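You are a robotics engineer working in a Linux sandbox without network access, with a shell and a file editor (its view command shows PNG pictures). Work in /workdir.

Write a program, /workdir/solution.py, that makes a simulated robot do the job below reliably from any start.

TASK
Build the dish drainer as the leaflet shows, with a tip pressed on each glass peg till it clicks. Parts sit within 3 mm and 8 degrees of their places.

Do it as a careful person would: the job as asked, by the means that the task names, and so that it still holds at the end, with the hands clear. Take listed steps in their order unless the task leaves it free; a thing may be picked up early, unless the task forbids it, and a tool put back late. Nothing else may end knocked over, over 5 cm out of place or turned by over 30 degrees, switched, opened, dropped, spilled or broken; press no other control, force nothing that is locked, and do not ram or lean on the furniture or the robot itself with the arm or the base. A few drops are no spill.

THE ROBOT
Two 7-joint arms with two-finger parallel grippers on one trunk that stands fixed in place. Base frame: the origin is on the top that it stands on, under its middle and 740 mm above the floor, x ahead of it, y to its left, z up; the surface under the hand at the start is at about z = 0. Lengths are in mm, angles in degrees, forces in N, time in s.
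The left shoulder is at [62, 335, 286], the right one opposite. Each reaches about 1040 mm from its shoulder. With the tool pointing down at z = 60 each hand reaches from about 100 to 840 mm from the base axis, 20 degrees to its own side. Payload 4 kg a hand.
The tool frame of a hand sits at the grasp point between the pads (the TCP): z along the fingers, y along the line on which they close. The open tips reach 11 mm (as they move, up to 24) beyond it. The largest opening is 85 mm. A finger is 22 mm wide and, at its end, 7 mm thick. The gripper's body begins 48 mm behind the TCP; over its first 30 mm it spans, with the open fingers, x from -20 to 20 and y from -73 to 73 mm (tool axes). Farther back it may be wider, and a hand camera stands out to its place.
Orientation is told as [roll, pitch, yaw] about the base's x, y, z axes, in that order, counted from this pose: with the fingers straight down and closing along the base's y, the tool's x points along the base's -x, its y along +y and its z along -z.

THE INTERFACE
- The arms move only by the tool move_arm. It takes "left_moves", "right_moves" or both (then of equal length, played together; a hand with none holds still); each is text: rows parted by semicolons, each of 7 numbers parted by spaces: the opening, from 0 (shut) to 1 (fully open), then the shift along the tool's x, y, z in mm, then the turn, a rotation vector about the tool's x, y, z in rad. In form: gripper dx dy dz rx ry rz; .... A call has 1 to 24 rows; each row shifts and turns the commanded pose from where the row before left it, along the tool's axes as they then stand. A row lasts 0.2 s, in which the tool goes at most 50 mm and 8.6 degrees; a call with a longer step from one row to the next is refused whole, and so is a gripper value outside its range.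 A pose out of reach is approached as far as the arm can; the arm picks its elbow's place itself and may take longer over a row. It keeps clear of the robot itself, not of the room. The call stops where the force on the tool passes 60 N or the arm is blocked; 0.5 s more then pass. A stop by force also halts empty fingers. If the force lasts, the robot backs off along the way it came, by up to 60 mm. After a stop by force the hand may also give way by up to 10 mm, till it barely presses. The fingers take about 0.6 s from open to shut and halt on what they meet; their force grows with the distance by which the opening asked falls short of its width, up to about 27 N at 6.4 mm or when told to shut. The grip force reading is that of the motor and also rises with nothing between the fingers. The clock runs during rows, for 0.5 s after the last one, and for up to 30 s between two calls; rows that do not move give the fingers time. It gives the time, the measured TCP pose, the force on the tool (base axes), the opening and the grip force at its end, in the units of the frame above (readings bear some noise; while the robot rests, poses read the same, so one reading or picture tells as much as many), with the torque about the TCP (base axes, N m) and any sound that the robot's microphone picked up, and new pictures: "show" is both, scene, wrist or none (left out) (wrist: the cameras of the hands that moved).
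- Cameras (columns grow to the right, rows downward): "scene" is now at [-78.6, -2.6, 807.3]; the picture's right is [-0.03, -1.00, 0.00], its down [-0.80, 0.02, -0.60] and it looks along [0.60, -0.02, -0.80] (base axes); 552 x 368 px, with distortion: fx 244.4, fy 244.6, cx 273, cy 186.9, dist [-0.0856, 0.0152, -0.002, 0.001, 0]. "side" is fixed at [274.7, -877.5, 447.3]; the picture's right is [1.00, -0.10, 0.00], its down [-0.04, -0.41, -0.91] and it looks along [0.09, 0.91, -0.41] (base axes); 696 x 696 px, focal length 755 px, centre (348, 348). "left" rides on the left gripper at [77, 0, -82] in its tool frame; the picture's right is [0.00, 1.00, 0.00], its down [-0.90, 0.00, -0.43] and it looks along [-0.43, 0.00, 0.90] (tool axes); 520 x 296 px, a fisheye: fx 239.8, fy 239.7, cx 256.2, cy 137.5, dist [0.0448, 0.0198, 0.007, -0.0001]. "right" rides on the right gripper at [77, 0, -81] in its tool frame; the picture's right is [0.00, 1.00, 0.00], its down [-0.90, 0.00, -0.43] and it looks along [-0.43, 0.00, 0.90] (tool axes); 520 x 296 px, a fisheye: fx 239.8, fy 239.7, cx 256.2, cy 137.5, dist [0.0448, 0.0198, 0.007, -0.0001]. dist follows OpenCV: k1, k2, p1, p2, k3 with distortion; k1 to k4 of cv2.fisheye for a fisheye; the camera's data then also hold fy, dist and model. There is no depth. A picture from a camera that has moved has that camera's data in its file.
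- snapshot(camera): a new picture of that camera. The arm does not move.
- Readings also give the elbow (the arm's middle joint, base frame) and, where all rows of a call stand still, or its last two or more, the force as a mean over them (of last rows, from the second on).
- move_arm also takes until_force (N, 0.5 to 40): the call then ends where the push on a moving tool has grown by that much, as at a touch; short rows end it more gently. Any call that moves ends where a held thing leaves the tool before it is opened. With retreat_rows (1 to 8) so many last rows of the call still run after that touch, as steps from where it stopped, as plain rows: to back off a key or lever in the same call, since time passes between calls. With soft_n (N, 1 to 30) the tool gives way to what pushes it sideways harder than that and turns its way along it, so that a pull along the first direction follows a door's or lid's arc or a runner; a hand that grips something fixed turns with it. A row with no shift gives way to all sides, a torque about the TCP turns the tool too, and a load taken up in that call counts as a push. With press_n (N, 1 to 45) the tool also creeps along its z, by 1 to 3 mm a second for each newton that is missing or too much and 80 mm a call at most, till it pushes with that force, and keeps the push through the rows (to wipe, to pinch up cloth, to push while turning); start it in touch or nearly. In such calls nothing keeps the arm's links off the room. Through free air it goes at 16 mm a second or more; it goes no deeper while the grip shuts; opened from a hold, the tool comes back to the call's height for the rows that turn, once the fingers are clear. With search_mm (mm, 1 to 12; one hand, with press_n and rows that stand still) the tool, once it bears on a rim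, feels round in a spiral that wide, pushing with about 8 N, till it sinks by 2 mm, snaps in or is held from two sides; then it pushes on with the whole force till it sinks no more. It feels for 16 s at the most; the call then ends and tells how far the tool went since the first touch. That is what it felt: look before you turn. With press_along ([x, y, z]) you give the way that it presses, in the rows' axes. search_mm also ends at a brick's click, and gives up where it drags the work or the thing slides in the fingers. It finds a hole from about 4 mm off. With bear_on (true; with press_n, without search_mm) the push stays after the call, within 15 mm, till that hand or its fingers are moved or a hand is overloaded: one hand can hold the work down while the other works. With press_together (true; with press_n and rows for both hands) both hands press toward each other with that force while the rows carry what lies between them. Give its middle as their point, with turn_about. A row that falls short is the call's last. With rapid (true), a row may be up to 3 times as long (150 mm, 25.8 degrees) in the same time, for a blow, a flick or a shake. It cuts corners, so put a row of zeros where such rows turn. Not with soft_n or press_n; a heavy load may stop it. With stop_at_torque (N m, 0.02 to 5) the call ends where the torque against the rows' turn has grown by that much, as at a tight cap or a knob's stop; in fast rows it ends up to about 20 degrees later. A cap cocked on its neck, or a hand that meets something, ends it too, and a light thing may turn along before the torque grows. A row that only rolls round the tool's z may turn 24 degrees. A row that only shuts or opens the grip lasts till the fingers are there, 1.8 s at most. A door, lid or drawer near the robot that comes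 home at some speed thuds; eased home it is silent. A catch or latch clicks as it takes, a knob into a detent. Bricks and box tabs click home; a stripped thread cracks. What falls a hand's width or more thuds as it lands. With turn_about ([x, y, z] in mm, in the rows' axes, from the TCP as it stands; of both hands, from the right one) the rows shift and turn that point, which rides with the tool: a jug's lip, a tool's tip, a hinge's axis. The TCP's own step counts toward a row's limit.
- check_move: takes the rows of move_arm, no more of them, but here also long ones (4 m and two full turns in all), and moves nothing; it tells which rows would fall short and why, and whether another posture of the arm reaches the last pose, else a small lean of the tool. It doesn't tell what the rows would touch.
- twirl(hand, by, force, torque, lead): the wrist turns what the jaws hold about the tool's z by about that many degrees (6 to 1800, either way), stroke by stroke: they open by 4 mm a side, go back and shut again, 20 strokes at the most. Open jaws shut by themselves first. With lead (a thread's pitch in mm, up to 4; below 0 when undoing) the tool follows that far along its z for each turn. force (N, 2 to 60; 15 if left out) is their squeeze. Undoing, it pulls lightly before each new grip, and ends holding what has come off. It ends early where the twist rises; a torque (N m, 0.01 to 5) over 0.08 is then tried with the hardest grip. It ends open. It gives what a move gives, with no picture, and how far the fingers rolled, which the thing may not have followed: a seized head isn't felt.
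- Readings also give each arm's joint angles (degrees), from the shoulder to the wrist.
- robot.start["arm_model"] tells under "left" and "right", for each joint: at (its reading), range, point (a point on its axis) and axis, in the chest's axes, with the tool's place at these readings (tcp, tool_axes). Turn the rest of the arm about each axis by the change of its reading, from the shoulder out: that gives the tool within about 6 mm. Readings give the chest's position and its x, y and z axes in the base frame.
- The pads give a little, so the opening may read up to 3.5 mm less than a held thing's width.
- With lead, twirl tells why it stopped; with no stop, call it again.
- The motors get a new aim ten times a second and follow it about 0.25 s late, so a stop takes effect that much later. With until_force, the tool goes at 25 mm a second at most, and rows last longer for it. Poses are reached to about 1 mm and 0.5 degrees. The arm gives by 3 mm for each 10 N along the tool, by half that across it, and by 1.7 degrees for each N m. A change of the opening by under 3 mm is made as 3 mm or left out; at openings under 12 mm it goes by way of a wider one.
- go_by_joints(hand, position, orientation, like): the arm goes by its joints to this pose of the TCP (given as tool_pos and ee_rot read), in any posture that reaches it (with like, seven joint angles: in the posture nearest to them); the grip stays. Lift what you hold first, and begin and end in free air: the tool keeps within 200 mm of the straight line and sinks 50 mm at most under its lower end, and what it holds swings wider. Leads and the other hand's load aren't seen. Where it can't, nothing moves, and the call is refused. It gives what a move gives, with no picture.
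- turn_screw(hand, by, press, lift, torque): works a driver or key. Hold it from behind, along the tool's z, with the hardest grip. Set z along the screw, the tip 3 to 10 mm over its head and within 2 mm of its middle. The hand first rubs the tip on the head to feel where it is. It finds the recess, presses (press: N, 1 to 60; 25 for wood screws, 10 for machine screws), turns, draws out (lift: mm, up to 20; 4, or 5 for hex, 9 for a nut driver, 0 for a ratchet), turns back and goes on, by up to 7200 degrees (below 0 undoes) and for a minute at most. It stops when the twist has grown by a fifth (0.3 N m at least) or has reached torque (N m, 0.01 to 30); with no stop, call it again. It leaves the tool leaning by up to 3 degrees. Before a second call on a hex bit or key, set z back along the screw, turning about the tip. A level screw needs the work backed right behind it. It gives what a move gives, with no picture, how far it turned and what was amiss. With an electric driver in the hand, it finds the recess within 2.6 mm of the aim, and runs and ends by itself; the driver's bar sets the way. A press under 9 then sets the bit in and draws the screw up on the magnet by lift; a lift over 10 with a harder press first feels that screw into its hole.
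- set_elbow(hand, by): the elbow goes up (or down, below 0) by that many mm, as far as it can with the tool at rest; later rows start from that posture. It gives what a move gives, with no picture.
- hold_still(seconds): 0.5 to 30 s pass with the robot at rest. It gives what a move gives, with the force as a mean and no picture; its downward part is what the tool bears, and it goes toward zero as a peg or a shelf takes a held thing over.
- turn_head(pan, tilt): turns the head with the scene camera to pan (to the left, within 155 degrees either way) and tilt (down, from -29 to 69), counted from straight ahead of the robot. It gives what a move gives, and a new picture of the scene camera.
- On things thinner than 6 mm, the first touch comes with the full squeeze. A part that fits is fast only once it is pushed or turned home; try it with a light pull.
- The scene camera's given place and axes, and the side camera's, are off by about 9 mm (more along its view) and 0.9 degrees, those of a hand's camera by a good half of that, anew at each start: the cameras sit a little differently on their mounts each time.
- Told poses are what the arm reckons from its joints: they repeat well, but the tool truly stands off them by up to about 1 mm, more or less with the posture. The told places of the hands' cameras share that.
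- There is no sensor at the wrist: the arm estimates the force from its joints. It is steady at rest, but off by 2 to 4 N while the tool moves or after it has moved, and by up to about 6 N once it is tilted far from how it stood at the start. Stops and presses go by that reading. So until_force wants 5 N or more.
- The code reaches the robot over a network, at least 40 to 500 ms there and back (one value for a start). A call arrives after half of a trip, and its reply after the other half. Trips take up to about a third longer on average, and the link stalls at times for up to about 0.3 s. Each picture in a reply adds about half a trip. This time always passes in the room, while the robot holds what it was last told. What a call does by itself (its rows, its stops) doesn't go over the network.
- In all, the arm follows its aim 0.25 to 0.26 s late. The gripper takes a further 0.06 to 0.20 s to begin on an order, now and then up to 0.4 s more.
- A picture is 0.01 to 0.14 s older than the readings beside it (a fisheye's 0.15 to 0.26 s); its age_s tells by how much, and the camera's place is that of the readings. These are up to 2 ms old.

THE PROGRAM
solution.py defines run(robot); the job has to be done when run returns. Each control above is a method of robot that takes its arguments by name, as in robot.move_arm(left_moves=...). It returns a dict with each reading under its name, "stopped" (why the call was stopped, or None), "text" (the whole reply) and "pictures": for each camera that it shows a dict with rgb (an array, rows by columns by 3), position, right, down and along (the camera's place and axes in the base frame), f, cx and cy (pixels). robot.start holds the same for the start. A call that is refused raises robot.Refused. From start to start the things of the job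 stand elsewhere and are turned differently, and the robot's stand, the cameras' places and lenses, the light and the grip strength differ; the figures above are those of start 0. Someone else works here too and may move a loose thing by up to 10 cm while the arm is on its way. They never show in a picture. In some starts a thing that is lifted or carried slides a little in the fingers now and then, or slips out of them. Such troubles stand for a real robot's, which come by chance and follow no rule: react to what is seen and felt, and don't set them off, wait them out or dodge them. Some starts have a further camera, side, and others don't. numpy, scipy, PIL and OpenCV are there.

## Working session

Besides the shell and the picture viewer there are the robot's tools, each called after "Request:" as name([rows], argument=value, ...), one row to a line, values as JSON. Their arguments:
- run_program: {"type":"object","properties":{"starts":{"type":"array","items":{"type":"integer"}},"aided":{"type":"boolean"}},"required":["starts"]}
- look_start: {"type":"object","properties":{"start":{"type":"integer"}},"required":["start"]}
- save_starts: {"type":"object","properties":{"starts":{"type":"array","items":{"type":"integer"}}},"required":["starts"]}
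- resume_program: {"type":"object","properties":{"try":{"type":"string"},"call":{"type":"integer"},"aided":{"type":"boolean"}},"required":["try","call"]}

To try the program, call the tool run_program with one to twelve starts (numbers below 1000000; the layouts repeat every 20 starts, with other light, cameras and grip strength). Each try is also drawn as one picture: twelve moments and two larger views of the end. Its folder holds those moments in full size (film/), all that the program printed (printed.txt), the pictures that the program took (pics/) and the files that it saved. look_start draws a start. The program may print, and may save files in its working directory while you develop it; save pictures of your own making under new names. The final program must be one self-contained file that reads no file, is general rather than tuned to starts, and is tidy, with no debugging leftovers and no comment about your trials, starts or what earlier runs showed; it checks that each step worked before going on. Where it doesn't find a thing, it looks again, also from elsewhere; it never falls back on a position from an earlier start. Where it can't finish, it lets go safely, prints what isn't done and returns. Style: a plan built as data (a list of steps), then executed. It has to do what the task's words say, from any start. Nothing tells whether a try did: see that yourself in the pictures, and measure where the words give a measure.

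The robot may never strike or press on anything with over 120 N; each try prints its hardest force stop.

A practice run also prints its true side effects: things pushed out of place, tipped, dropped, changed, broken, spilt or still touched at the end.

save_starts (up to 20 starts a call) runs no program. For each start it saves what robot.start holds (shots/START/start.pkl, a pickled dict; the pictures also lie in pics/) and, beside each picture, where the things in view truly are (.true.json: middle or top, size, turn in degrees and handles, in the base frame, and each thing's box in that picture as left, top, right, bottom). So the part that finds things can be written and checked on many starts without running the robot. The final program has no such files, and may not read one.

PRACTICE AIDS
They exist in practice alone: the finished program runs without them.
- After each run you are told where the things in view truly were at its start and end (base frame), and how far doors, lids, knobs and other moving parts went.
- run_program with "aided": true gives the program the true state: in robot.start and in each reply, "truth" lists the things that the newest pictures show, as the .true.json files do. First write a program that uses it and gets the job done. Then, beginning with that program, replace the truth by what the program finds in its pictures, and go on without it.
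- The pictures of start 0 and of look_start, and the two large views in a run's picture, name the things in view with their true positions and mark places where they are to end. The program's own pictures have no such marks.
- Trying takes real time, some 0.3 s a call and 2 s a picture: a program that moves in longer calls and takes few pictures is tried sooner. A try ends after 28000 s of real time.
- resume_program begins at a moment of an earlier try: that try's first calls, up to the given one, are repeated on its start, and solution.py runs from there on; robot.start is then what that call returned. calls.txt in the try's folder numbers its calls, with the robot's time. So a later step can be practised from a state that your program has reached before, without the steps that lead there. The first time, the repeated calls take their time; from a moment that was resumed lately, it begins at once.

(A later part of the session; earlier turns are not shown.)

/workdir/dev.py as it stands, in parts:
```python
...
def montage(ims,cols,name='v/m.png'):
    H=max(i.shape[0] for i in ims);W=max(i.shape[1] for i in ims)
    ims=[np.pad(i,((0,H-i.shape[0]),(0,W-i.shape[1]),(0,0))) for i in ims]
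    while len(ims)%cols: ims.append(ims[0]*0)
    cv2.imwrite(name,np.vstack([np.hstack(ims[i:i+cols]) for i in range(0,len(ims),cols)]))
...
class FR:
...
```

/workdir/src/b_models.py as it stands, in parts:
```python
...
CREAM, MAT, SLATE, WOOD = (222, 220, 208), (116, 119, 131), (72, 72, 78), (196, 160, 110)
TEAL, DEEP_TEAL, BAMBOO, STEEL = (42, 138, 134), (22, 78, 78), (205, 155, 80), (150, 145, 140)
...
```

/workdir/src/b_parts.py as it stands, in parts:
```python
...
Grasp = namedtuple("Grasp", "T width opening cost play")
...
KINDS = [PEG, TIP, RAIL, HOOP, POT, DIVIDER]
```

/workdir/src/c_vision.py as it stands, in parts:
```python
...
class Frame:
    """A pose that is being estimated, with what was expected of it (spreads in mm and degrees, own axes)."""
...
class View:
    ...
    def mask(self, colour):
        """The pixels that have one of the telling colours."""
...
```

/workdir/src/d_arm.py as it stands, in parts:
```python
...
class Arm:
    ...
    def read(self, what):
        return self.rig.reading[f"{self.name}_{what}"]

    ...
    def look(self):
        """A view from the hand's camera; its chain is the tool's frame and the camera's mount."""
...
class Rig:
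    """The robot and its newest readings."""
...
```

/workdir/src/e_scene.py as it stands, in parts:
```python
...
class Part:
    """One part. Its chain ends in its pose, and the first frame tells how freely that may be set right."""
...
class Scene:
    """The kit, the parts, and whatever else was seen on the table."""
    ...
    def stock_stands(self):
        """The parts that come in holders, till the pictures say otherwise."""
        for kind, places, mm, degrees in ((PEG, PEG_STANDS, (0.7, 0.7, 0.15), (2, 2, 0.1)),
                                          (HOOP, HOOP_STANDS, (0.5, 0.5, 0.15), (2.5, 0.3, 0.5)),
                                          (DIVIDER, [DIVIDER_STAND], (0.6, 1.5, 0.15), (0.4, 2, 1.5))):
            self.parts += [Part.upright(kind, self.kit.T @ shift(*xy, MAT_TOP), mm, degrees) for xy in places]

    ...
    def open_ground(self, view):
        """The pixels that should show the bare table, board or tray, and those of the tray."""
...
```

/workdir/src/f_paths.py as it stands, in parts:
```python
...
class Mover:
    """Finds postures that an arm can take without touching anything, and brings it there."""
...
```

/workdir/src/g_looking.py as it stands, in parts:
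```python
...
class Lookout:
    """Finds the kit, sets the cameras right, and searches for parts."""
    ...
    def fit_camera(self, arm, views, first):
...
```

Request:
run_program(starts=[21,23,25,27,34,36], aided=true)

```text
start 21: the program ran to its end; ended at 289 s after 50 calls; force stops 0; side effects: none; picture: runs/007_start21/film.png
truly, at the start (base frame, mm): bamboo rail middle [156.0, 157.0, 17.0], turned -59.0 degrees; bamboo rail middle [292.0, 258.0, 22.0], turned -90.0 degrees; plate hoop middle [415.0, 342.0, 60.0], turned -90.0 degrees; plate hoop middle [415.0, 308.0, 60.0], turned -90.0 degrees; plate hoop middle [415.0, 274.0, 60.0], turned -90.0 degrees; plate hoop middle [415.0, 240.0, 60.0], turned -90.0 degrees; plate hoop middle [415.0, 206.0, 60.0], turned -90.0 degrees; plate hoop middle [415.0, 172.0, 60.0], turned -90.0 degrees; glass peg middle [463.0, -240.0, 60.0], turned -90.0 degrees; glass peg middle [463.0, -287.0, 60.0], turned -90.0 degrees; glass peg middle [463.0, -334.0, 60.0], turned -90.0 degrees; glass peg middle [463.0, -381.0, 60.0], turned -90.0 degrees; glass peg middle [463.0, -428.0, 60.0], turned -90.0 degrees; cutlery pot middle [396.0, -291.0, 50.0], turned -5.0 degrees; pot divider middle [358.0, -385.0, 58.0], turned -90.0 degrees; peg tip middle [237.0, -10.0, 21.0], turned 53.0 degrees
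truly, at the end (base frame, mm): bamboo rail middle [156.0, 157.0, 17.0], turned -59.0 degrees; bamboo rail middle [292.0, 258.0, 22.0], turned -90.0 degrees; plate hoop middle [415.0, 342.0, 60.0], turned -90.0 degrees; plate hoop middle [415.0, 308.0, 60.0], turned -90.0 degrees; plate hoop middle [415.0, 274.0, 60.0], turned -90.0 degrees; plate hoop middle [415.0, 240.0, 60.0], turned -90.0 degrees; plate hoop middle [415.0, 206.0, 60.0], turned -90.0 degrees; plate hoop middle [415.0, 172.0, 60.0], turned -90.0 degrees; glass peg middle [463.0, -240.0, 60.0], turned -90.0 degrees; glass peg middle [463.0, -287.0, 60.0], turned -90.0 degrees; glass peg middle [463.0, -334.0, 60.0], turned -90.0 degrees; glass peg middle [463.0, -381.0, 60.0], turned -90.0 degrees; glass peg middle [463.0, -428.0, 60.0], turned -90.0 degrees; cutlery pot middle [396.0, -291.0, 50.0], turned -5.0 degrees; pot divider middle [358.0, -385.0, 58.0], turned -90.0 degrees; peg tip middle [237.0, -10.0, 21.0], turned 53.0 degrees
yaw-0 d682; +peg[467.6, -336.7, 78.7] tilt1 yaw0 d773; +peg[556.5, -271.8, 6.8] tilt90 yaw-199 d1166; +peg[612.9, -352.1, 7.0] tilt90 yaw-208 d1214; +divider[299.9, -328.4, 17.4] tilt85 yaw-93 d446;
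[215s c39 r552]   view 13 (11.0s) -tip[448.9, 271.6, 39.8] tilt180 yaw0 d527; -peg[134.4, 208.9, 6.3] tilt92 yaw-240 d404; -peg[528.3, -422.6, 49.9] tilt0 yaw-0 d682; -peg[467.6, -336.7, 78.7] tilt1 yaw0 d773; -peg[556.5, -271.8, 6.8] tilt90 yaw-199 d1166; -peg[612.9, -352.1, 7.0] tilt90 yaw-208 d1214; -divider[299.9, -328.4, 17.4] tilt85 yaw-93 d446; +rail[157.6, 159.7, 12.6] tilt93 yaw-163 d1097; +rail[761.2, 193.9, 12.7] tilt176 yaw89 d406; +peg[285.6, 257.0, 16.3] tilt91 yaw57 d517; +peg[638.7, 188.6, 6.5] tilt90 yaw11 d337; +peg[733.9, 23.8, 6.7] tilt90 yaw-269 d431; +peg[688.3, 225.1, 6.5] tilt91 yaw90 d331; +peg[293.1, 258.0, 16.6] tilt90 yaw-246 d661; +divider[400.1, 156.7, 26.7] tilt75 yaw-141 d356;
[231s c42 r595]   view 14 (22.2s) -tip[143.5, -194.2, 10.2] tilt0 yaw0 d410; -rail[157.6, 159.7, 12.6] tilt93 yaw-163 d1097; -divider[400.1, 156.7, 26.7] tilt75 yaw-141 d356; +tip[143.8, -194.3, 10.4] tilt0 yaw-0 d320; +rail[153.9, 155.7, 16.3] tilt7 yaw31 d344; +divider[235.8, -396.1, 16.0] tilt87 yaw-90 d748;
[258s c45 r634]   view 15 (7.1s) -peg[688.3, 225.1, 6.5] tilt91 yaw90 d331;
[271s c47 r659]   view 16 (9.3s) +peg[284.2, 322.6, 16.4] tilt90 yaw-270 d728;
[289s c50 r695]   view 17 (13.0s) -tip[193.8, -90.6, 10.4] tilt0 yaw-0 d360; -peg[638.7, 188.6, 6.5] tilt90 yaw11 d337; -peg[733.9, 23.8, 6.7] tilt90 yaw-269 d431; -divider[235.8, -396.1, 16.0] tilt87 yaw-90 d748; +tip[677.1, -254.4, 9.5] tilt90 yaw17 d387; +tip[544.9, -278.6, 9.4] tilt90 yaw-175 d328; +peg[462.9, -378.1, 75.2] tilt4 yaw-0 d294; +peg[463.1, -241.5, 76.1] tilt4 yaw0 d290; +divider[599.2, -300.1, 4.6] tilt87 yaw-162 d372;
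[289s c50 r695] search done; missing []
[289s c50 r695] pot[396.6, -292.2, 49.7] tilt180 yaw85 d315; tip[170.7, -250.0, 10.5] tilt0 yaw-0 d381; tip[169.2, -367.2, 10.5] tilt1 yaw-0 d327; rail[761.2, 193.9, 12.7] tilt176 yaw89 d406; peg[285.6, 257.0, 16.3] tilt91 yaw57 d517; peg[293.1, 258.0, 16.6] tilt90 yaw-246 d661; tip[143.8, -194.3, 10.4] tilt0 yaw-0 d320; rail[153.9, 155.7, 16.3] tilt7 yaw31 d344; peg[284.2, 322.6, 16.4] tilt90 yaw-270 d728; tip[677.1, -254.4, 9.5] tilt90 yaw17 d387; tip[544.9, -278.6, 9.4] tilt90 yaw-175 d328; peg[462.9, -378.1, 75.2] tilt4 yaw-0 d294; peg[463.1, -241.5, 76.1] tilt4 yaw0 d290; divider[599.2, -300.1, 4.6] tilt87 yaw-162 d372 6

start 23: the program crashed; ended at 101 s after 22 calls; force stops 0; side effects: none; picture: runs/007_start23/film.png
truly, at the start (base frame, mm): bamboo rail middle [153.0, 609.0, 11.0], turned -76.0 degrees; bamboo rail middle [296.0, 571.0, 22.0], turned -109.0 degrees; plate hoop middle [415.0, 642.0, 60.0], turned -90.0 degrees; plate hoop middle [415.0, 608.0, 60.0], turned -90.0 degrees; plate hoop middle [415.0, 574.0, 60.0], turned -90.0 degrees; plate hoop middle [415.0, 540.0, 60.0], turned -90.0 degrees; plate hoop middle [415.0, 506.0, 60.0], turned -90.0 degrees; plate hoop middle [415.0, 472.0, 60.0], turned -90.0 degrees; glass peg middle [463.0, 60.0, 60.0], turned -90.0 degrees; glass peg middle [463.0, 13.0, 60.0], turned -90.0 degrees; glass peg middle [463.0, -34.0, 60.0], turned -90.0 degrees; glass peg middle [463.0, -81.0, 60.0], turned -90.0 degrees; glass peg middle [463.0, -128.0, 60.0], turned -90.0 degrees; cutlery pot middle [369.0, -9.0, 50.0], turned 92.0 degrees; pot divider middle [358.0, -85.0, 58.0], turned -90.0 degrees; peg tip middle [227.0, -86.0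, 21.0], turned -97.0 degrees
truly, at the end (base frame, mm): bamboo rail middle [153.0, 609.0, 11.0], turned -76.0 degrees; bamboo rail middle [296.0, 571.0, 22.0], turned -109.0 degrees; plate hoop middle [415.0, 642.0, 60.0], turned -90.0 degrees; plate hoop middle [415.0, 608.0, 60.0], turned -90.0 degrees; plate hoop middle [415.0, 574.0, 60.0], turned -90.0 degrees; plate hoop middle [415.0, 540.0, 60.0], turned -90.0 degrees; plate hoop middle [415.0, 506.0, 60.0], turned -90.0 degrees; plate hoop middle [415.0, 472.0, 60.0], turned -90.0 degrees; glass peg middle [463.0, 60.0, 60.0], turned -90.0 degrees; glass peg middle [463.0, 13.0, 60.0], turned -90.0 degrees; glass peg middle [463.0, -34.0, 60.0], turned -90.0 degrees; glass peg middle [463.0, -81.0, 60.0], turned -90.0 degrees; glass peg middle [463.0, -128.0, 60.0], turned -90.0 degrees; cutlery pot middle [369.0, -9.0, 50.0], turned 92.0 degrees; pot divider middle [358.0, -85.0, 58.0], turned -90.0 degrees; peg tip middle [227.0, -86.0, 21.0], turned -97.0 degrees
r382]   view 7 (4.2s) -rail[152.4, 605.9, 11.1] tilt88 yaw-164 d879; -peg[509.6, -211.8, 9.2] tilt94 yaw-71 d522; -peg[492.7, -49.5, 17.2] tilt91 yaw-241 d478; -peg[498.1, -119.0, 18.2] tilt89 yaw-66 d449; -peg[493.6, 11.7, 16.0] tilt93 yaw-57 d371; +rail[153.4, 628.1, 11.4] tilt168 yaw14 d652; +peg[481.5, 22.2, 25.4] tilt76 yaw-240 d408; +peg[461.6, -128.6, 77.9] tilt1 yaw-0 d938; +peg[490.7, -119.4, 25.5] tilt104 yaw-75 d465; +peg[486.9, -47.7, 23.7] tilt100 yaw-65 d589;
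[101s c22 r430]   view 8 (15.0s) -hoop[154.3, -10.4, 3.6] tilt89 yaw63 d560; -tip[152.6, 105.0, 9.9] tilt0 yaw-0 d394; -tip[176.5, 70.1, 9.9] tilt0 yaw-0 d395; -tip[226.6, -84.1, 19.6] tilt90 yaw74 d455; -peg[494.3, -229.4, 7.3] tilt91 yaw-72 d537; -peg[461.6, -128.6, 77.9] tilt1 yaw-0 d938; -peg[490.7, -119.4, 25.5] tilt104 yaw-75 d465; +tip[225.8, -86.3, 21.3] tilt1 yaw-0 d302; +tip[216.2, -2.3, 21.3] tilt1 yaw0 d279; +tip[152.2, 104.5, 9.9] tilt1 yaw-0 d313; +tip[175.9, 69.8, 9.9] tilt1 yaw-0 d299; +tip[187.1, -44.9, 10.0] tilt1 yaw0 d306; +peg[474.9, -140.2, 59.9] tilt0 yaw0 d416;
Traceback (most recent call last):
  File "solution.py", line 1425, in run
    lo.prepare()
    ~~~~~~~~~~^^
  File "solution.py", line 1376, in prepare
    self.search(carry(self.scene.kit.T, (-180, 0, 30)), views)
    ~~~~~~~~~~~^^^^^^^^^^^^^^^^^^^^^^^^^^^^^^^^^^^^^^^^^^^^^^^
  File "solution.py", line 1393, in <lambda>
    setattr(cls,name,lambda *a,**k: f(old,*a,**k))
                                    ~^^^^^^^^^^^^
  File "solution.py", line 1422, in _
    r=old(s,*a,**k); say('search done; missing',[k.name for k in s.scene.missing()]); return r
  File "solution.py", line 1368, in search
    view = self.view_of(spot, 290)
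  File "solution.py", line 1337, in view_of
    self.mover.go(reach)
    ~~~~~~~~~~~~~^^^^^^^
  File "solution.py", line 1213, in go
    self.travel(reach.arm, reach.path[0][0], reach.joints[0])
    ~~~~~~~~~~~^^^^^^^^^^^^^^^^^^^^^^^^^^^^^^^^^^^^^^^^^^^^^^
  File "solution.py", line 1217, in travel
    up, postures, down = self.route(arm, T, joints)
                         ~~~~~~~~~~^^^^^^^^^^^^^^^^
  File "solution.py", line 1200, in route
    raise Setback(f"the {arm.name} arm has no free way to its goal")
<run_path>.Setback: the right arm has no free way to its goal

start 25: the program ran to its end; ended at 114 s after 25 calls; force stops 0; side effects: none; picture: runs/007_start25/film.png
truly, at the start (base frame, mm): bamboo rail middle [141.0, 185.0, 18.0], turned 166.0 degrees; bamboo rail middle [292.0, 258.0, 22.0], turned -90.0 degrees; plate hoop middle [415.0, 342.0, 60.0], turned -90.0 degrees; plate hoop middle [415.0, 308.0, 60.0], turned -90.0 degrees; plate hoop middle [415.0, 274.0, 60.0], turned -90.0 degrees; plate hoop middle [415.0, 240.0, 60.0], turned -90.0 degrees; plate hoop middle [415.0, 206.0, 60.0], turned -90.0 degrees; plate hoop middle [415.0, 172.0, 60.0], turned -90.0 degrees; glass peg middle [463.0, -240.0, 60.0], turned -90.0 degrees; glass peg middle [463.0, -287.0, 60.0], turned -90.0 degrees; glass peg middle [463.0, -334.0, 60.0], turned -90.0 degrees; glass peg middle [463.0, -381.0, 60.0], turned -90.0 degrees; glass peg middle [463.0, -428.0, 60.0], turned -90.0 degrees; cutlery pot middle [358.0, -275.0, 50.0], turned -90.0 degrees; pot divider middle [358.0, -385.0, 58.0], turned -90.0 degrees; peg tip middle [199.0, -97.0, 8.0], turned -90.0 degrees
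truly, at the end (base frame, mm): bamboo rail middle [141.0, 185.0, 18.0], turned 166.0 degrees; bamboo rail middle [292.0, 258.0, 22.0], turned -90.0 degrees; plate hoop middle [415.0, 342.0, 60.0], turned -90.0 degrees; plate hoop middle [415.0, 308.0, 60.0], turned -90.0 degrees; plate hoop middle [415.0, 274.0, 60.0], turned -90.0 degrees; plate hoop middle [415.0, 240.0, 60.0], turned -90.0 degrees; plate hoop middle [415.0, 206.0, 60.0], turned -90.0 degrees; plate hoop middle [415.0, 172.0, 60.0], turned -90.0 degrees; glass peg middle [463.0, -240.0, 60.0], turned -90.0 degrees; glass peg middle [463.0, -287.0, 60.0], turned -90.0 degrees; glass peg middle [463.0, -334.0, 60.0], turned -90.0 degrees; glass peg middle [463.0, -381.0, 60.0], turned -90.0 degrees; glass peg middle [463.0, -428.0, 60.0], turned -90.0 degrees; cutlery pot middle [358.0, -275.0, 50.0], turned -90.0 degrees; pot divider middle [358.0, -385.0, 58.0], turned -90.0 degrees; peg tip middle [199.0, -97.0, 8.0], turned -90.0 degrees
  0.02]
[68s c20 r116]   view 0 (23.4s) -divider[358.1, -384.7, 58.2] tilt0 yaw-0 dinf; +pot[357.1, -277.8, 48.0] tilt180 yaw0 d326; +tip[200.3, -95.6, 10.3] tilt1 yaw-0 d385; +tip[144.4, -25.6, 10.2] tilt180 yaw0 d481; +rail[291.6, 258.9, 21.4] tilt0 yaw-0 d445; +divider[585.3, 216.5, 3.6] tilt86 yaw42 d699;
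[68s c20 r122]   view 1 (4.0s) -divider[585.3, 216.5, 3.6] tilt86 yaw42 d699; +divider[237.9, -394.2, 16.1] tilt87 yaw-86 d592;
[68s c20 r149]   view 2 (25.8s) -divider[237.9, -394.2, 16.1] tilt87 yaw-86 d592; +tip[199.4, -326.3, 8.4] tilt90 yaw-55 d518; +divider[566.3, 213.5, 4.0] tilt86 yaw-112 d681;
[68s c20 r167]   view 3 (17.2s) -peg[462.6, -239.7, 59.9] tilt0 yaw-0 d307; +peg[199.9, 164.1, 14.4] tilt101 yaw-183 d427;
[68s c20 r191]   view 4 (22.7s) -peg[463.1, -380.8, 59.9] tilt0 yaw-0 dinf; +peg[469.9, -284.0, 34.5] tilt98 yaw-82 d350;
[68s c20 r223]   view 5 (30.2s) -divider[566.3, 213.5, 4.0] tilt86 yaw-112 d681; -peg[199.9, 164.1, 14.4] tilt101 yaw-183 d427; -peg[469.9, -284.0, 34.5] tilt98 yaw-82 d350; +peg[472.5, -408.4, 59.9] tilt0 yaw-0 d516; +peg[494.8, -289.4, 16.9] tilt92 yaw-57 d377; +divider[294.1, -318.8, 59.6] tilt4 yaw88 d467;
[68s c20 r272]   view 6 (47.5s) -peg[494.8, -289.4, 16.9] tilt92 yaw-57 d377; -divider[294.1, -318.8, 59.6] tilt4 yaw88 d467; +peg[439.0, -298.2, 16.9] tilt86 yaw69 d406; +divider[417.4, -403.4, 23.8] tilt95 yaw-122 d573;
[103s c22 r310]   view 8 (4.0s) -tip[144.4, -25.6, 10.2] tilt180 yaw0 d481; -divider[417.4, -403.4, 23.8] tilt95 yaw-122 d573; +rail[140.1, 184.1, 18.0] tilt5 yaw76 d326; +divider[274.6, -274.7, 60.0] tilt4 yaw-262 d573;
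[114s c25 r339]   view 9 (14.0s) -tip[199.4, -326.3, 8.4] tilt90 yaw-55 d518; -divider[274.6, -274.7, 60.0] tilt4 yaw-262 d573; +tip[141.8, -27.9, 8.6] tilt90 yaw-59 d517; +tip[154.7, -376.5, 10.1] tilt0 yaw-0 d348; +tip[200.1, -323.8, 10.2] tilt0 yaw-0 d332; +tip[197.9, -413.6, 10.2] tilt1 yaw-0 d325; +divider[357.0, -384.3, 57.7] tilt1 yaw0 d320;
[114s c25 r339] search done; missing []
[114s c25 r339] pot[357.1, -277.8, 48.0] tilt180 yaw0 d326; tip[200.3, -95.6, 10.3] tilt1 yaw-0 d385; rail[291.6, 258.9, 21.4] tilt0 yaw-0 d445; peg[472.5, -408.4, 59.9] tilt0 yaw-0 d516; peg[439.0, -298.2, 16.9] tilt86 yaw69 d406; rail[140.1, 184.1, 18.0] tilt5 yaw76 d326; tip[141.8, -27.9, 8.6] tilt90 yaw-59 d517; tip[154.7, -376.5, 10.1] tilt0 yaw-0 d348; tip[200.1, -323.8, 10.2] tilt0 yaw-0 d332; tip[197.9, -413.6, 10.2] tilt1 yaw-0 d325; divider[357.0, -384.3, 57.7] tilt1 yaw0 d320 9

start 27: the program ran to its end; ended at 71 s after 22 calls; force stops 0; side effects: none; picture: runs/007_start27/film.png
truly, at the start (base frame, mm): bamboo rail middle [196.0, 384.0, 22.0], turned -84.0 degrees; bamboo rail middle [247.0, 433.0, 22.0], turned -89.0 degrees; plate hoop middle [365.0, 442.0, 60.0], turned -90.0 degrees; plate hoop middle [365.0, 408.0, 60.0], turned -90.0 degrees; plate hoop middle [365.0, 374.0, 60.0], turned -90.0 degrees; plate hoop middle [365.0, 340.0, 60.0], turned -90.0 degrees; plate hoop middle [365.0, 306.0, 60.0], turned -90.0 degrees; plate hoop middle [365.0, 272.0, 60.0], turned -90.0 degrees; glass peg middle [413.0, -140.0, 60.0], turned -90.0 degrees; glass peg middle [413.0, -187.0, 60.0], turned -90.0 degrees; glass peg middle [413.0, -234.0, 60.0], turned -90.0 degrees; glass peg middle [413.0, -281.0, 60.0], turned -90.0 degrees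; glass peg middle [413.0, -328.0, 60.0], turned -90.0 degrees; cutlery pot middle [240.0, -378.0, 47.0], turned -35.0 degrees; pot divider middle [308.0, -285.0, 58.0], turned -90.0 degrees; peg tip middle [104.0, 143.0, 10.0], turned -47.0 degrees
truly, at the end (base frame, mm): bamboo rail middle [196.0, 384.0, 22.0], turned -84.0 degrees; bamboo rail middle [247.0, 433.0, 22.0], turned -89.0 degrees; plate hoop middle [365.0, 442.0, 60.0], turned -90.0 degrees; plate hoop middle [365.0, 408.0, 60.0], turned -90.0 degrees; plate hoop middle [365.0, 374.0, 60.0], turned -90.0 degrees; plate hoop middle [365.0, 340.0, 60.0], turned -90.0 degrees; plate hoop middle [365.0, 306.0, 60.0], turned -90.0 degrees; plate hoop middle [365.0, 272.0, 60.0], turned -90.0 degrees; glass peg middle [413.0, -140.0, 60.0], turned -90.0 degrees; glass peg middle [413.0, -187.0, 60.0], turned -90.0 degrees; glass peg middle [413.0, -234.0, 60.0], turned -90.0 degrees; glass peg middle [413.0, -281.0, 60.0], turned -90.0 degrees; glass peg middle [413.0, -328.0, 60.0], turned -90.0 degrees; cutlery pot middle [240.0, -378.0, 47.0], turned -35.0 degrees; pot divider middle [308.0, -285.0, 58.0], turned -90.0 degrees; peg tip middle [104.0, 143.0, 10.0], turned -47.0 degrees
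[41s c11 r55] camera left True [ -1.07   1.52 -16.73  -0.27   0.21  -0.41] kit [336.02  61.19   0.05   0.     0.06  -0.01] err [ 0.  0. -0.  0.  0.  0.]
[71s c22 r99] camera right True [ 0.91  6.62  1.34 -0.05 -0.17  0.14] kit [336.02  61.19   0.05   0.     0.06  -0.01] err [ 0.24  0.52 -0.77 -0.02  0.02 -0.02]
[71s c22 r128]   view 0 (28.0s) -divider[308.5, -283.8, 58.0] tilt0 yaw-0 dinf; +pot[237.3, -382.3, 45.0] tilt11 yaw57 d849; +tip[187.0, -18.5, 21.2] tilt0 yaw-0 d360; +rail[246.8, 441.4, 25.9] tilt100 yaw2 d483; +rail[194.7, 411.8, 21.6] tilt92 yaw10 d946;
[71s c22 r182]   view 2 (49.4s) -hoop[365.6, 409.2, 60.0] tilt0 yaw-0 dinf; -pot[237.3, -382.3, 45.0] tilt11 yaw57 d849; -rail[246.8, 441.4, 25.9] tilt100 yaw2 d483; -rail[194.7, 411.8, 21.6] tilt92 yaw10 d946; +pot[179.1, -478.1, 40.5] tilt175 yaw64 d658; +hoop[324.7, -207.0, 58.3] tilt7 yaw51 d414; +tip[226.6, -386.1, 10.3] tilt180 yaw-0 d581; +tip[102.0, 54.0, 8.6] tilt90 yaw5 d472; +rail[201.0, 374.1, 22.9] tilt177 yaw4 d466; +divider[490.3, 210.6, 47.0] tilt4 yaw-210 d504;
[71s c22 r184]   view 3 (1.3s) -divider[490.3, 210.6, 47.0] tilt4 yaw-210 d504;
[71s c22 r212]   view 4 (25.8s) -pot[179.1, -478.1, 40.5] tilt175 yaw64 d658; -hoop[324.7, -207.0, 58.3] tilt7 yaw51 d414; +pot[235.4, -384.4, 43.2] tilt8 yaw56 d872; +rail[246.6, 436.9, 23.3] tilt81 yaw-179 d557; +divider[381.5, -318.0, 14.6] tilt87 yaw-186 d515;
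[71s c22 r250]   view 6 (33.0s) -tip[226.6, -386.1, 10.3] tilt180 yaw-0 d581; -pot[235.4, -384.4, 43.2] tilt8 yaw56 d872; -divider[381.5, -318.0, 14.6] tilt87 yaw-186 d515; +pot[131.2, -504.1, 31.1] tilt90 yaw-212 d875; +hoop[329.1, -209.4, 59.8] tilt9 yaw54 d393; +tip[106.3, 144.2, 8.7] tilt90 yaw-12 d468; +tip[155.2, -577.0, 8.4] tilt90 yaw-243 d1286; +tip[197.8, -431.3, 10.4] tilt0 yaw0 d618; +divider[498.3, 253.2, 4.4] tilt87 yaw-268 d532;
[71s c22 r254] search done; missing []
[71s c22 r254] tip[187.0, -18.5, 21.2] tilt0 yaw-0 d360; tip[102.0, 54.0, 8.6] tilt90 yaw5 d472; rail[201.0, 374.1, 22.9] tilt177 yaw4 d466; rail[246.6, 436.9, 23.3] tilt81 yaw-179 d557; pot[131.2, -504.1, 31.1] tilt90 yaw-212 d875; hoop[329.1, -209.4, 59.8] tilt9 yaw54 d393; tip[106.3, 144.2, 8.7] tilt90 yaw-12 d468; tip[155.2, -577.0, 8.4] tilt90 yaw-243 d1286; tip[197.8, -431.3, 10.4] tilt0 yaw0 d618; divider[498.3, 253.2, 4.4] tilt87 yaw-268 d532 10

start 34: the program ran to its end; ended at 104 s after 22 calls; force stops 0; side effects: none; picture: runs/007_start34/film.png
truly, at the start (base frame, mm): bamboo rail middle [154.0, 579.0, 17.0], turned -50.0 degrees; bamboo rail middle [299.0, 643.0, 22.0], turned 104.0 degrees; plate hoop middle [415.0, 642.0, 60.0], turned -90.0 degrees; plate hoop middle [415.0, 607.0, 60.0], turned -90.0 degrees; plate hoop middle [415.0, 573.0, 60.0], turned -90.0 degrees; plate hoop middle [415.0, 539.0, 60.0], turned -90.0 degrees; plate hoop middle [415.0, 505.0, 60.0], turned -90.0 degrees; plate hoop middle [415.0, 471.0, 60.0], turned -90.0 degrees; glass peg middle [463.0, 60.0, 60.0], turned -90.0 degrees; glass peg middle [463.0, 13.0, 60.0], turned -90.0 degrees; glass peg middle [463.0, -34.0, 60.0], turned -90.0 degrees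; glass peg middle [463.0, -81.0, 60.0], turned -90.0 degrees; glass peg middle [463.0, -128.0, 60.0], turned -90.0 degrees; cutlery pot middle [387.0, 18.0, 50.0], turned 72.0 degrees; pot divider middle [358.0, -85.0, 58.0], turned -90.0 degrees; peg tip middle [174.0, 172.0, 10.0], turned 117.0 degrees
truly, at the end (base frame, mm): bamboo rail middle [154.0, 579.0, 17.0], turned -50.0 degrees; bamboo rail middle [299.0, 643.0, 22.0], turned 104.0 degrees; plate hoop middle [415.0, 642.0, 60.0], turned -90.0 degrees; plate hoop middle [415.0, 607.0, 60.0], turned -90.0 degrees; plate hoop middle [415.0, 573.0, 60.0], turned -90.0 degrees; plate hoop middle [415.0, 539.0, 60.0], turned -90.0 degrees; plate hoop middle [415.0, 505.0, 60.0], turned -90.0 degrees; plate hoop middle [415.0, 471.0, 60.0], turned -90.0 degrees; glass peg middle [463.0, 60.0, 60.0], turned -90.0 degrees; glass peg middle [463.0, 13.0, 60.0], turned -90.0 degrees; glass peg middle [463.0, -34.0, 60.0], turned -90.0 degrees; glass peg middle [463.0, -81.0, 60.0], turned -90.0 degrees; glass peg middle [463.0, -128.0, 60.0], turned -90.0 degrees; cutlery pot middle [387.0, 18.0, 50.0], turned 72.0 degrees; pot divider middle [358.0, -85.0, 58.0], turned -90.0 degrees; peg tip middle [174.0, 172.0, 10.0], turned 117.0 degrees
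rr [-0.  0.  0.  0.  0.  0.]
[70s c20 r103] camera right True [-0.09  6.49  8.98 -0.46 -0.1   0.38] kit [385.07 259.97  -0.11  -0.08   0.1   -0.05] err [-0.83  0.12 -0.66  0.    0.03  0.  ]
[70s c20 r126]   view 0 (22.1s) -divider[357.4, -84.9, 58.4] tilt0 yaw-0 dinf; +tip[223.5, -199.0, 9.2] tilt90 yaw-34 d572; +tip[173.1, 172.3, 10.3] tilt0 yaw-0 d393; +rail[296.6, 657.8, 23.2] tilt175 yaw14 d499; +divider[280.1, -106.4, 17.6] tilt86 yaw-100 d434;
[70s c20 r158]   view 1 (30.5s) -peg[462.4, -34.0, 60.0] tilt0 yaw-0 dinf; -peg[462.4, -81.0, 60.0] tilt0 yaw-0 dinf; -rail[296.6, 657.8, 23.2] tilt175 yaw14 d499; -divider[280.1, -106.4, 17.6] tilt86 yaw-100 d434; +peg[172.2, 564.2, 6.1] tilt93 yaw-251 d487; +peg[297.0, 579.8, 17.1] tilt91 yaw-244 d481; +divider[542.4, 113.9, 45.0] tilt3 yaw30 d461;
[70s c20 r191]   view 2 (32.8s) +tip[230.9, 94.0, 21.4] tilt0 yaw0 d335; +tip[146.6, 7.2, 8.9] tilt90 yaw35 d426;
[70s c20 r204]   view 3 (11.2s) -divider[542.4, 113.9, 45.0] tilt3 yaw30 d461; +pot[385.2, 16.4, 49.5] tilt1 yaw-198 d576;
[70s c20 r234]   view 4 (28.1s) -peg[297.0, 579.8, 17.1] tilt91 yaw-244 d481; -pot[385.2, 16.4, 49.5] tilt1 yaw-198 d576; +rail[297.6, 654.4, 23.9] tilt174 yaw14 d509; +divider[546.9, 76.8, 4.5] tilt86 yaw-93 d575;
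[70s c20 r263]   view 5 (28.5s) -peg[462.3, -128.0, 60.1] tilt0 yaw-0 dinf; +peg[471.4, -106.3, 60.0] tilt1 yaw-0 d620; +peg[515.5, -155.8, 13.6] tilt96 yaw-67 d482;
[70s c20 r274]   view 6 (9.6s) +pot[385.1, 13.5, 50.2] tilt180 yaw-198 d421;
[70s c20 r287]   view 7 (10.8s) +rail[142.0, 590.9, 17.2] tilt79 yaw41 d632;
[104s c22 r325]   view 8 (12.8s) -tip[223.5, -199.0, 9.2] tilt90 yaw-34 d572; -tip[146.6, 7.2, 8.9] tilt90 yaw35 d426; -divider[546.9, 76.8, 4.5] tilt86 yaw-93 d575; +tip[227.6, -191.5, 10.5] tilt179 yaw0 d317; +tip[145.5, 6.3, 10.5] tilt1 yaw0 d298; +tip[158.5, -78.3, 10.5] tilt1 yaw0 d302; +divider[245.2, -383.9, 5.1] tilt84 yaw-119 d570;
[104s c22 r325] search done; missing []
[104s c22 r325] tip[173.1, 172.3, 10.3] tilt0 yaw-0 d393; peg[172.2, 564.2, 6.1] tilt93 yaw-251 d487; tip[230.9, 94.0, 21.4] tilt0 yaw0 d335; rail[297.6, 654.4, 23.9] tilt174 yaw14 d509; peg[471.4, -106.3, 60.0] tilt1 yaw-0 d620; peg[515.5, -155.8, 13.6] tilt96 yaw-67 d482; pot[385.1, 13.5, 50.2] tilt180 yaw-198 d421; rail[142.0, 590.9, 17.2] tilt79 yaw41 d632; tip[227.6, -191.5, 10.5] tilt179 yaw0 d317; tip[145.5, 6.3, 10.5] tilt1 yaw0 d298; tip[158.5, -78.3, 10.5] tilt1 yaw0 d302; divider[245.2, -383.9, 5.1] tilt84 yaw-119 d570 8

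start 36: the program ran to its end; ended at 151 s after 32 calls; force stops 0; side effects: none; picture: runs/007_start36/film.png
truly, at the start (base frame, mm): bamboo rail middle [177.0, 187.0, 11.0], turned 98.0 degrees; bamboo rail middle [287.0, 462.0, 22.0], turned -82.0 degrees; plate hoop middle [415.0, 442.0, 60.0], turned -90.0 degrees; plate hoop middle [415.0, 408.0, 60.0], turned -90.0 degrees; plate hoop middle [415.0, 374.0, 60.0], turned -90.0 degrees; plate hoop middle [415.0, 340.0, 60.0], turned -90.0 degrees; plate hoop middle [415.0, 306.0, 60.0], turned -90.0 degrees; plate hoop middle [415.0, 272.0, 60.0], turned -90.0 degrees; glass peg middle [463.0, -140.0, 60.0], turned -90.0 degrees; glass peg middle [463.0, -187.0, 60.0], turned -90.0 degrees; glass peg middle [463.0, -234.0, 60.0], turned -90.0 degrees; glass peg middle [463.0, -281.0, 60.0], turned -90.0 degrees; glass peg middle [463.0, -328.0, 60.0], turned -90.0 degrees; cutlery pot middle [317.0, -185.0, 50.0], turned -1.0 degrees; pot divider middle [358.0, -285.0, 58.0], turned -90.0 degrees; peg tip middle [179.0, -150.0, 10.0], turned -153.0 degrees
truly, at the end (base frame, mm): bamboo rail middle [177.0, 187.0, 11.0], turned 98.0 degrees; bamboo rail middle [287.0, 462.0, 22.0], turned -82.0 degrees; plate hoop middle [415.0, 442.0, 60.0], turned -90.0 degrees; plate hoop middle [415.0, 408.0, 60.0], turned -90.0 degrees; plate hoop middle [415.0, 374.0, 60.0], turned -90.0 degrees; plate hoop middle [415.0, 340.0, 60.0], turned -90.0 degrees; plate hoop middle [415.0, 306.0, 60.0], turned -90.0 degrees; plate hoop middle [415.0, 272.0, 60.0], turned -90.0 degrees; glass peg middle [463.0, -140.0, 60.0], turned -90.0 degrees; glass peg middle [463.0, -187.0, 60.0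], turned -90.0 degrees; glass peg middle [463.0, -234.0, 60.0], turned -90.0 degrees; glass peg middle [463.0, -281.0, 60.0], turned -90.0 degrees; glass peg middle [463.0, -328.0, 60.0], turned -90.0 degrees; cutlery pot middle [317.0, -185.0, 50.0], turned -1.0 degrees; pot divider middle [358.0, -285.0, 58.0], turned -90.0 degrees; peg tip middle [179.0, -150.0, 10.0], turned -153.0 degrees
vider[164.5, -585.9, 4.9] tilt89 yaw-188 d764; +rail[285.7, 471.2, 23.1] tilt98 yaw10 d561; +rail[174.7, 217.7, 11.9] tilt2 yaw7 d598; +divider[393.2, -374.0, 9.0] tilt87 yaw-187 d507;
[69s c20 r276]   view 5 (5.4s) -divider[393.2, -374.0, 9.0] tilt87 yaw-187 d507; +divider[597.3, -181.9, 4.1] tilt87 yaw-32 d775;
[69s c20 r302]   view 6 (24.8s) -peg[463.4, -327.6, 59.9] tilt0 yaw-0 dinf; -divider[597.3, -181.9, 4.1] tilt87 yaw-32 d775; +peg[194.8, 133.4, 4.4] tilt90 yaw-91 d444; +divider[103.3, -587.1, 3.8] tilt86 yaw-172 d790;
[69s c20 r305]   view 7 (2.1s) -divider[103.3, -587.1, 3.8] tilt86 yaw-172 d790; +divider[22.1, -137.2, 5.3] tilt88 yaw-91 d483;
[104s c22 r343]   view 8 (4.4s) -rail[174.7, 217.7, 11.9] tilt2 yaw7 d598; -peg[194.8, 133.4, 4.4] tilt90 yaw-91 d444; +rail[176.3, 187.6, 11.2] tilt1 yaw8 d320;
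[112s c24 r367]   view 9 (12.1s) -pot[316.8, -187.6, 47.4] tilt180 yaw-270 d335; -tip[142.6, -198.9, 8.2] tilt90 yaw34 d441; -divider[22.1, -137.2, 5.3] tilt88 yaw-91 d483; +pot[316.7, -183.7, 48.8] tilt179 yaw89 d205; +tip[141.4, -199.6, 9.8] tilt0 yaw-0 d353; +tip[158.4, -318.9, 9.9] tilt0 yaw0 d343; +tip[155.2, -282.8, 9.8] tilt0 yaw-0 d341; +divider[394.0, -655.1, 5.2] tilt85 yaw-264 d810;
[127s c26 r388]   view 10 (3.3s) -rail[285.7, 471.2, 23.1] tilt98 yaw10 d561; -divider[394.0, -655.1, 5.2] tilt85 yaw-264 d810; +rail[285.6, 461.6, 22.3] tilt1 yaw8 d321; +divider[63.4, 196.6, 4.3] tilt87 yaw-133 d353;
[137s c29 r403]   view 11 (1.4s) -divider[63.4, 196.6, 4.3] tilt87 yaw-133 d353; +divider[205.8, -441.8, 3.5] tilt88 yaw73 d456;
[151s c32 r426]   view 12 (4.4s) -peg[462.4, -139.6, 59.7] tilt0 yaw-0 d309; -rail[285.6, 461.6, 22.3] tilt1 yaw8 d321; -divider[205.8, -441.8, 3.5] tilt88 yaw73 d456; +rail[741.8, 277.8, 11.4] tilt178 yaw-269 d386; +peg[714.3, 236.8, 48.8] tilt16 yaw0 d342; +peg[728.9, 103.4, 5.9] tilt90 yaw-88 d441; +divider[245.7, 305.8, 17.2] tilt87 yaw-91 d475;
[151s c32 r426] search done; missing []
[151s c32 r426] peg[510.0, -402.8, 11.9] tilt94 yaw-69 d529; tip[235.4, -99.9, 20.9] tilt0 yaw-0 d342; tip[176.1, -151.1, 9.8] tilt0 yaw-0 d400; rail[176.3, 187.6, 11.2] tilt1 yaw8 d320; pot[316.7, -183.7, 48.8] tilt179 yaw89 d205; tip[141.4, -199.6, 9.8] tilt0 yaw-0 d353; tip[158.4, -318.9, 9.9] tilt0 yaw0 d343; tip[155.2, -282.8, 9.8] tilt0 yaw-0 d341; rail[741.8, 277.8, 11.4] tilt178 yaw-269 d386; peg[714.3, 236.8, 48.8] tilt16 yaw0 d342; peg[728.9, 103.4, 5.9] tilt90 yaw-88 d441; divider[245.7, 305.8, 17.2] tilt87 yaw-91 d475 8
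```

```bash
cd /workdir; head -40 top.log
```

```text
09:49:26
%CPU   RSS COMMAND
 0.3 11156 /process_api --firecracker-init --addr 0.0.0.0:2024 --max-ws-buffer-size 32768 --block-local-connections --lo
 0.2     0 [kdamond.0]
 0.0  1040 line_io_tools/binary_backend --uid 1000 --gid 1000 --startup-timeout 60 --env {"AWS_CA_BUNDLE": "/etc/ssl/cer
09:49:46
%CPU   RSS COMMAND
 0.3 11188 /process_api --firecracker-init --addr 0.0.0.0:2024 --max-ws-buffer-size 32768 --block-local-connections --lo
 0.2     0 [kdamond.0]
 0.0  4236 sh -c for i in $(seq 60); do date +%T; ps -eo pcpu,rss,args --sort=-pcpu | head -5 | cut -c1-120; sleep 20; d
09:50:06
%CPU   RSS COMMAND
 0.3 11188 /process_api --firecracker-init --addr 0.0.0.0:2024 --max-ws-buffer-size 32768 --block-local-connections --lo
 0.2     0 [kdamond.0]
 0.0  1040 line_io_tools/binary_backend --uid 1000 --gid 1000 --startup-timeout 60 --env {"AWS_CA_BUNDLE": "/etc/ssl/cer
09:50:26
%CPU   RSS COMMAND
 0.3 11188 /process_api --firecracker-init --addr 0.0.0.0:2024 --max-ws-buffer-size 32768 --block-local-connections --lo
 0.2     0 [kdamond.0]
 0.0  1040 line_io_tools/binary_backend --uid 1000 --gid 1000 --startup-timeout 60 --env {"AWS_CA_BUNDLE": "/etc/ssl/cer
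09:50:46
%CPU   RSS COMMAND
09:51:06
%CPU   RSS COMMAND
09:51:26
%CPU   RSS COMMAND
```

```bash
cd /workdir; cat >> dev.py <<'EOF'
KN={k.name:k for k in KINDS}
class Run:
    """replays the saved views of a run"""
    def __init__(s,run):
        s.run=run if '/' in run else 'runs/'+run; r=FR(); r.start=pickle.load(open(s.run+'/start.pkl','rb')); s.rig=Rig(r); s.scene=Scene(s.rig); s.truth=r.start.get('truth')
        s.n=len(glob.glob(s.run+'/views/*.pkl')); s.mover=Mover(s.rig,s.scene); s.lookout=Lookout(s.rig,s.scene,s.mover)
        s.rig.call=lambda *a,**k:None
    def raw(s,i): return pickle.load(open(f'{s.run}/views/{i}.pkl','rb'))
    def part(s,p):
        ch=[]
        for T,E,sp in p['chain']: f=Frame(E); f.T=T; f.spread=sp; ch.append(f)
        q=Part(KN[p['kind']],ch,p['seen'],p['standing']); q.slot=p['slot'] and next(x for x in PLAN if x.name==p['slot']); return q
    def view(s,i,state=True):
        d=s.raw(i); s.rig.reading=dict(d['reading'],pictures={d['cam']:d['pic']}); arm=[a for a in s.rig.arms if a.name==d['cam']][0]; s.arm=arm; s.d=d
        if state:
            for a in s.rig.arms: a.error=d['error'][a.name]; a.load=None
            arm.mount=Frame(d['mount']); s.scene.kit=Frame(d['kit']); s.scene.parts=[s.part(p) for p in d['parts']]; s.scene.clutter=d['clutter']
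            arm.load=s.part(d['load']) if d['load'] else None; arm.grasp=d['grasp'] and Grasp(*d['grasp'])
        v=arm.look(); v.number=i; return v
    def calibrated(s):
        try: kit,mounts,errors=pickle.load(open(s.run+'/cal.pkl','rb'))
        except FileNotFoundError:
            s.scene.kit=Frame(s.raw(0)['kit'])
            for k,arm in enumerate(s.rig.arms):
                vs=[s.view(i,False) for i in range(4*k,4*k+4)]; assert s.lookout.fit_camera(arm,vs,k==0)
            kit,mounts,errors=s.scene.kit.T,[a.mount.T for a in s.rig.arms],[a.error for a in s.rig.arms]; pickle.dump((kit,mounts,errors),open(s.run+'/cal.pkl','wb'))
        s.scene.kit=Frame(kit); s.scene.parts=[]; s.scene.stock_stands()
        for a,m,e in zip(s.rig.arms,mounts,errors): a.mount=Frame(m); a.error=e
        return s
def tdesc(T): return ' '.join(f"{t['name'].split()[-1]}{[int(x) for x in t['centre']]}y{t['yaw']:.0f}t{t['tilt']}" for t in T if t['name'] not in('plate hoop','glass peg','pot divider'))
EOF
cat > t7.py <<'EOF'
exec(open('dev.py').read())
ims=[]
for run,idx in(('007_start21',(0,2,8,9,13)),('007_start27',(0,2,6)),('007_start34',(1,4,8)),('007_start36',(9,12)),('007_start23',(3,8))):
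    R=Run(run).calibrated()
    for i in idx:
        v=R.view(i,False); im=v.rgb[:,:,::-1].copy(); g,t=R.scene.open_ground(v)
        m=im.copy(); m[v.mask(BAMBOO)]=(0,0,255); m[v.mask(TEAL)]=(255,0,0); m[v.mask(CREAM)&~t]=(0,255,0); m[~g]//=2
        ims.append(np.hstack([im[::-1,::-1],m[::-1,::-1]]))
montage(ims,2)
EOF
python3 t7.py
```

```text
(no output)
```

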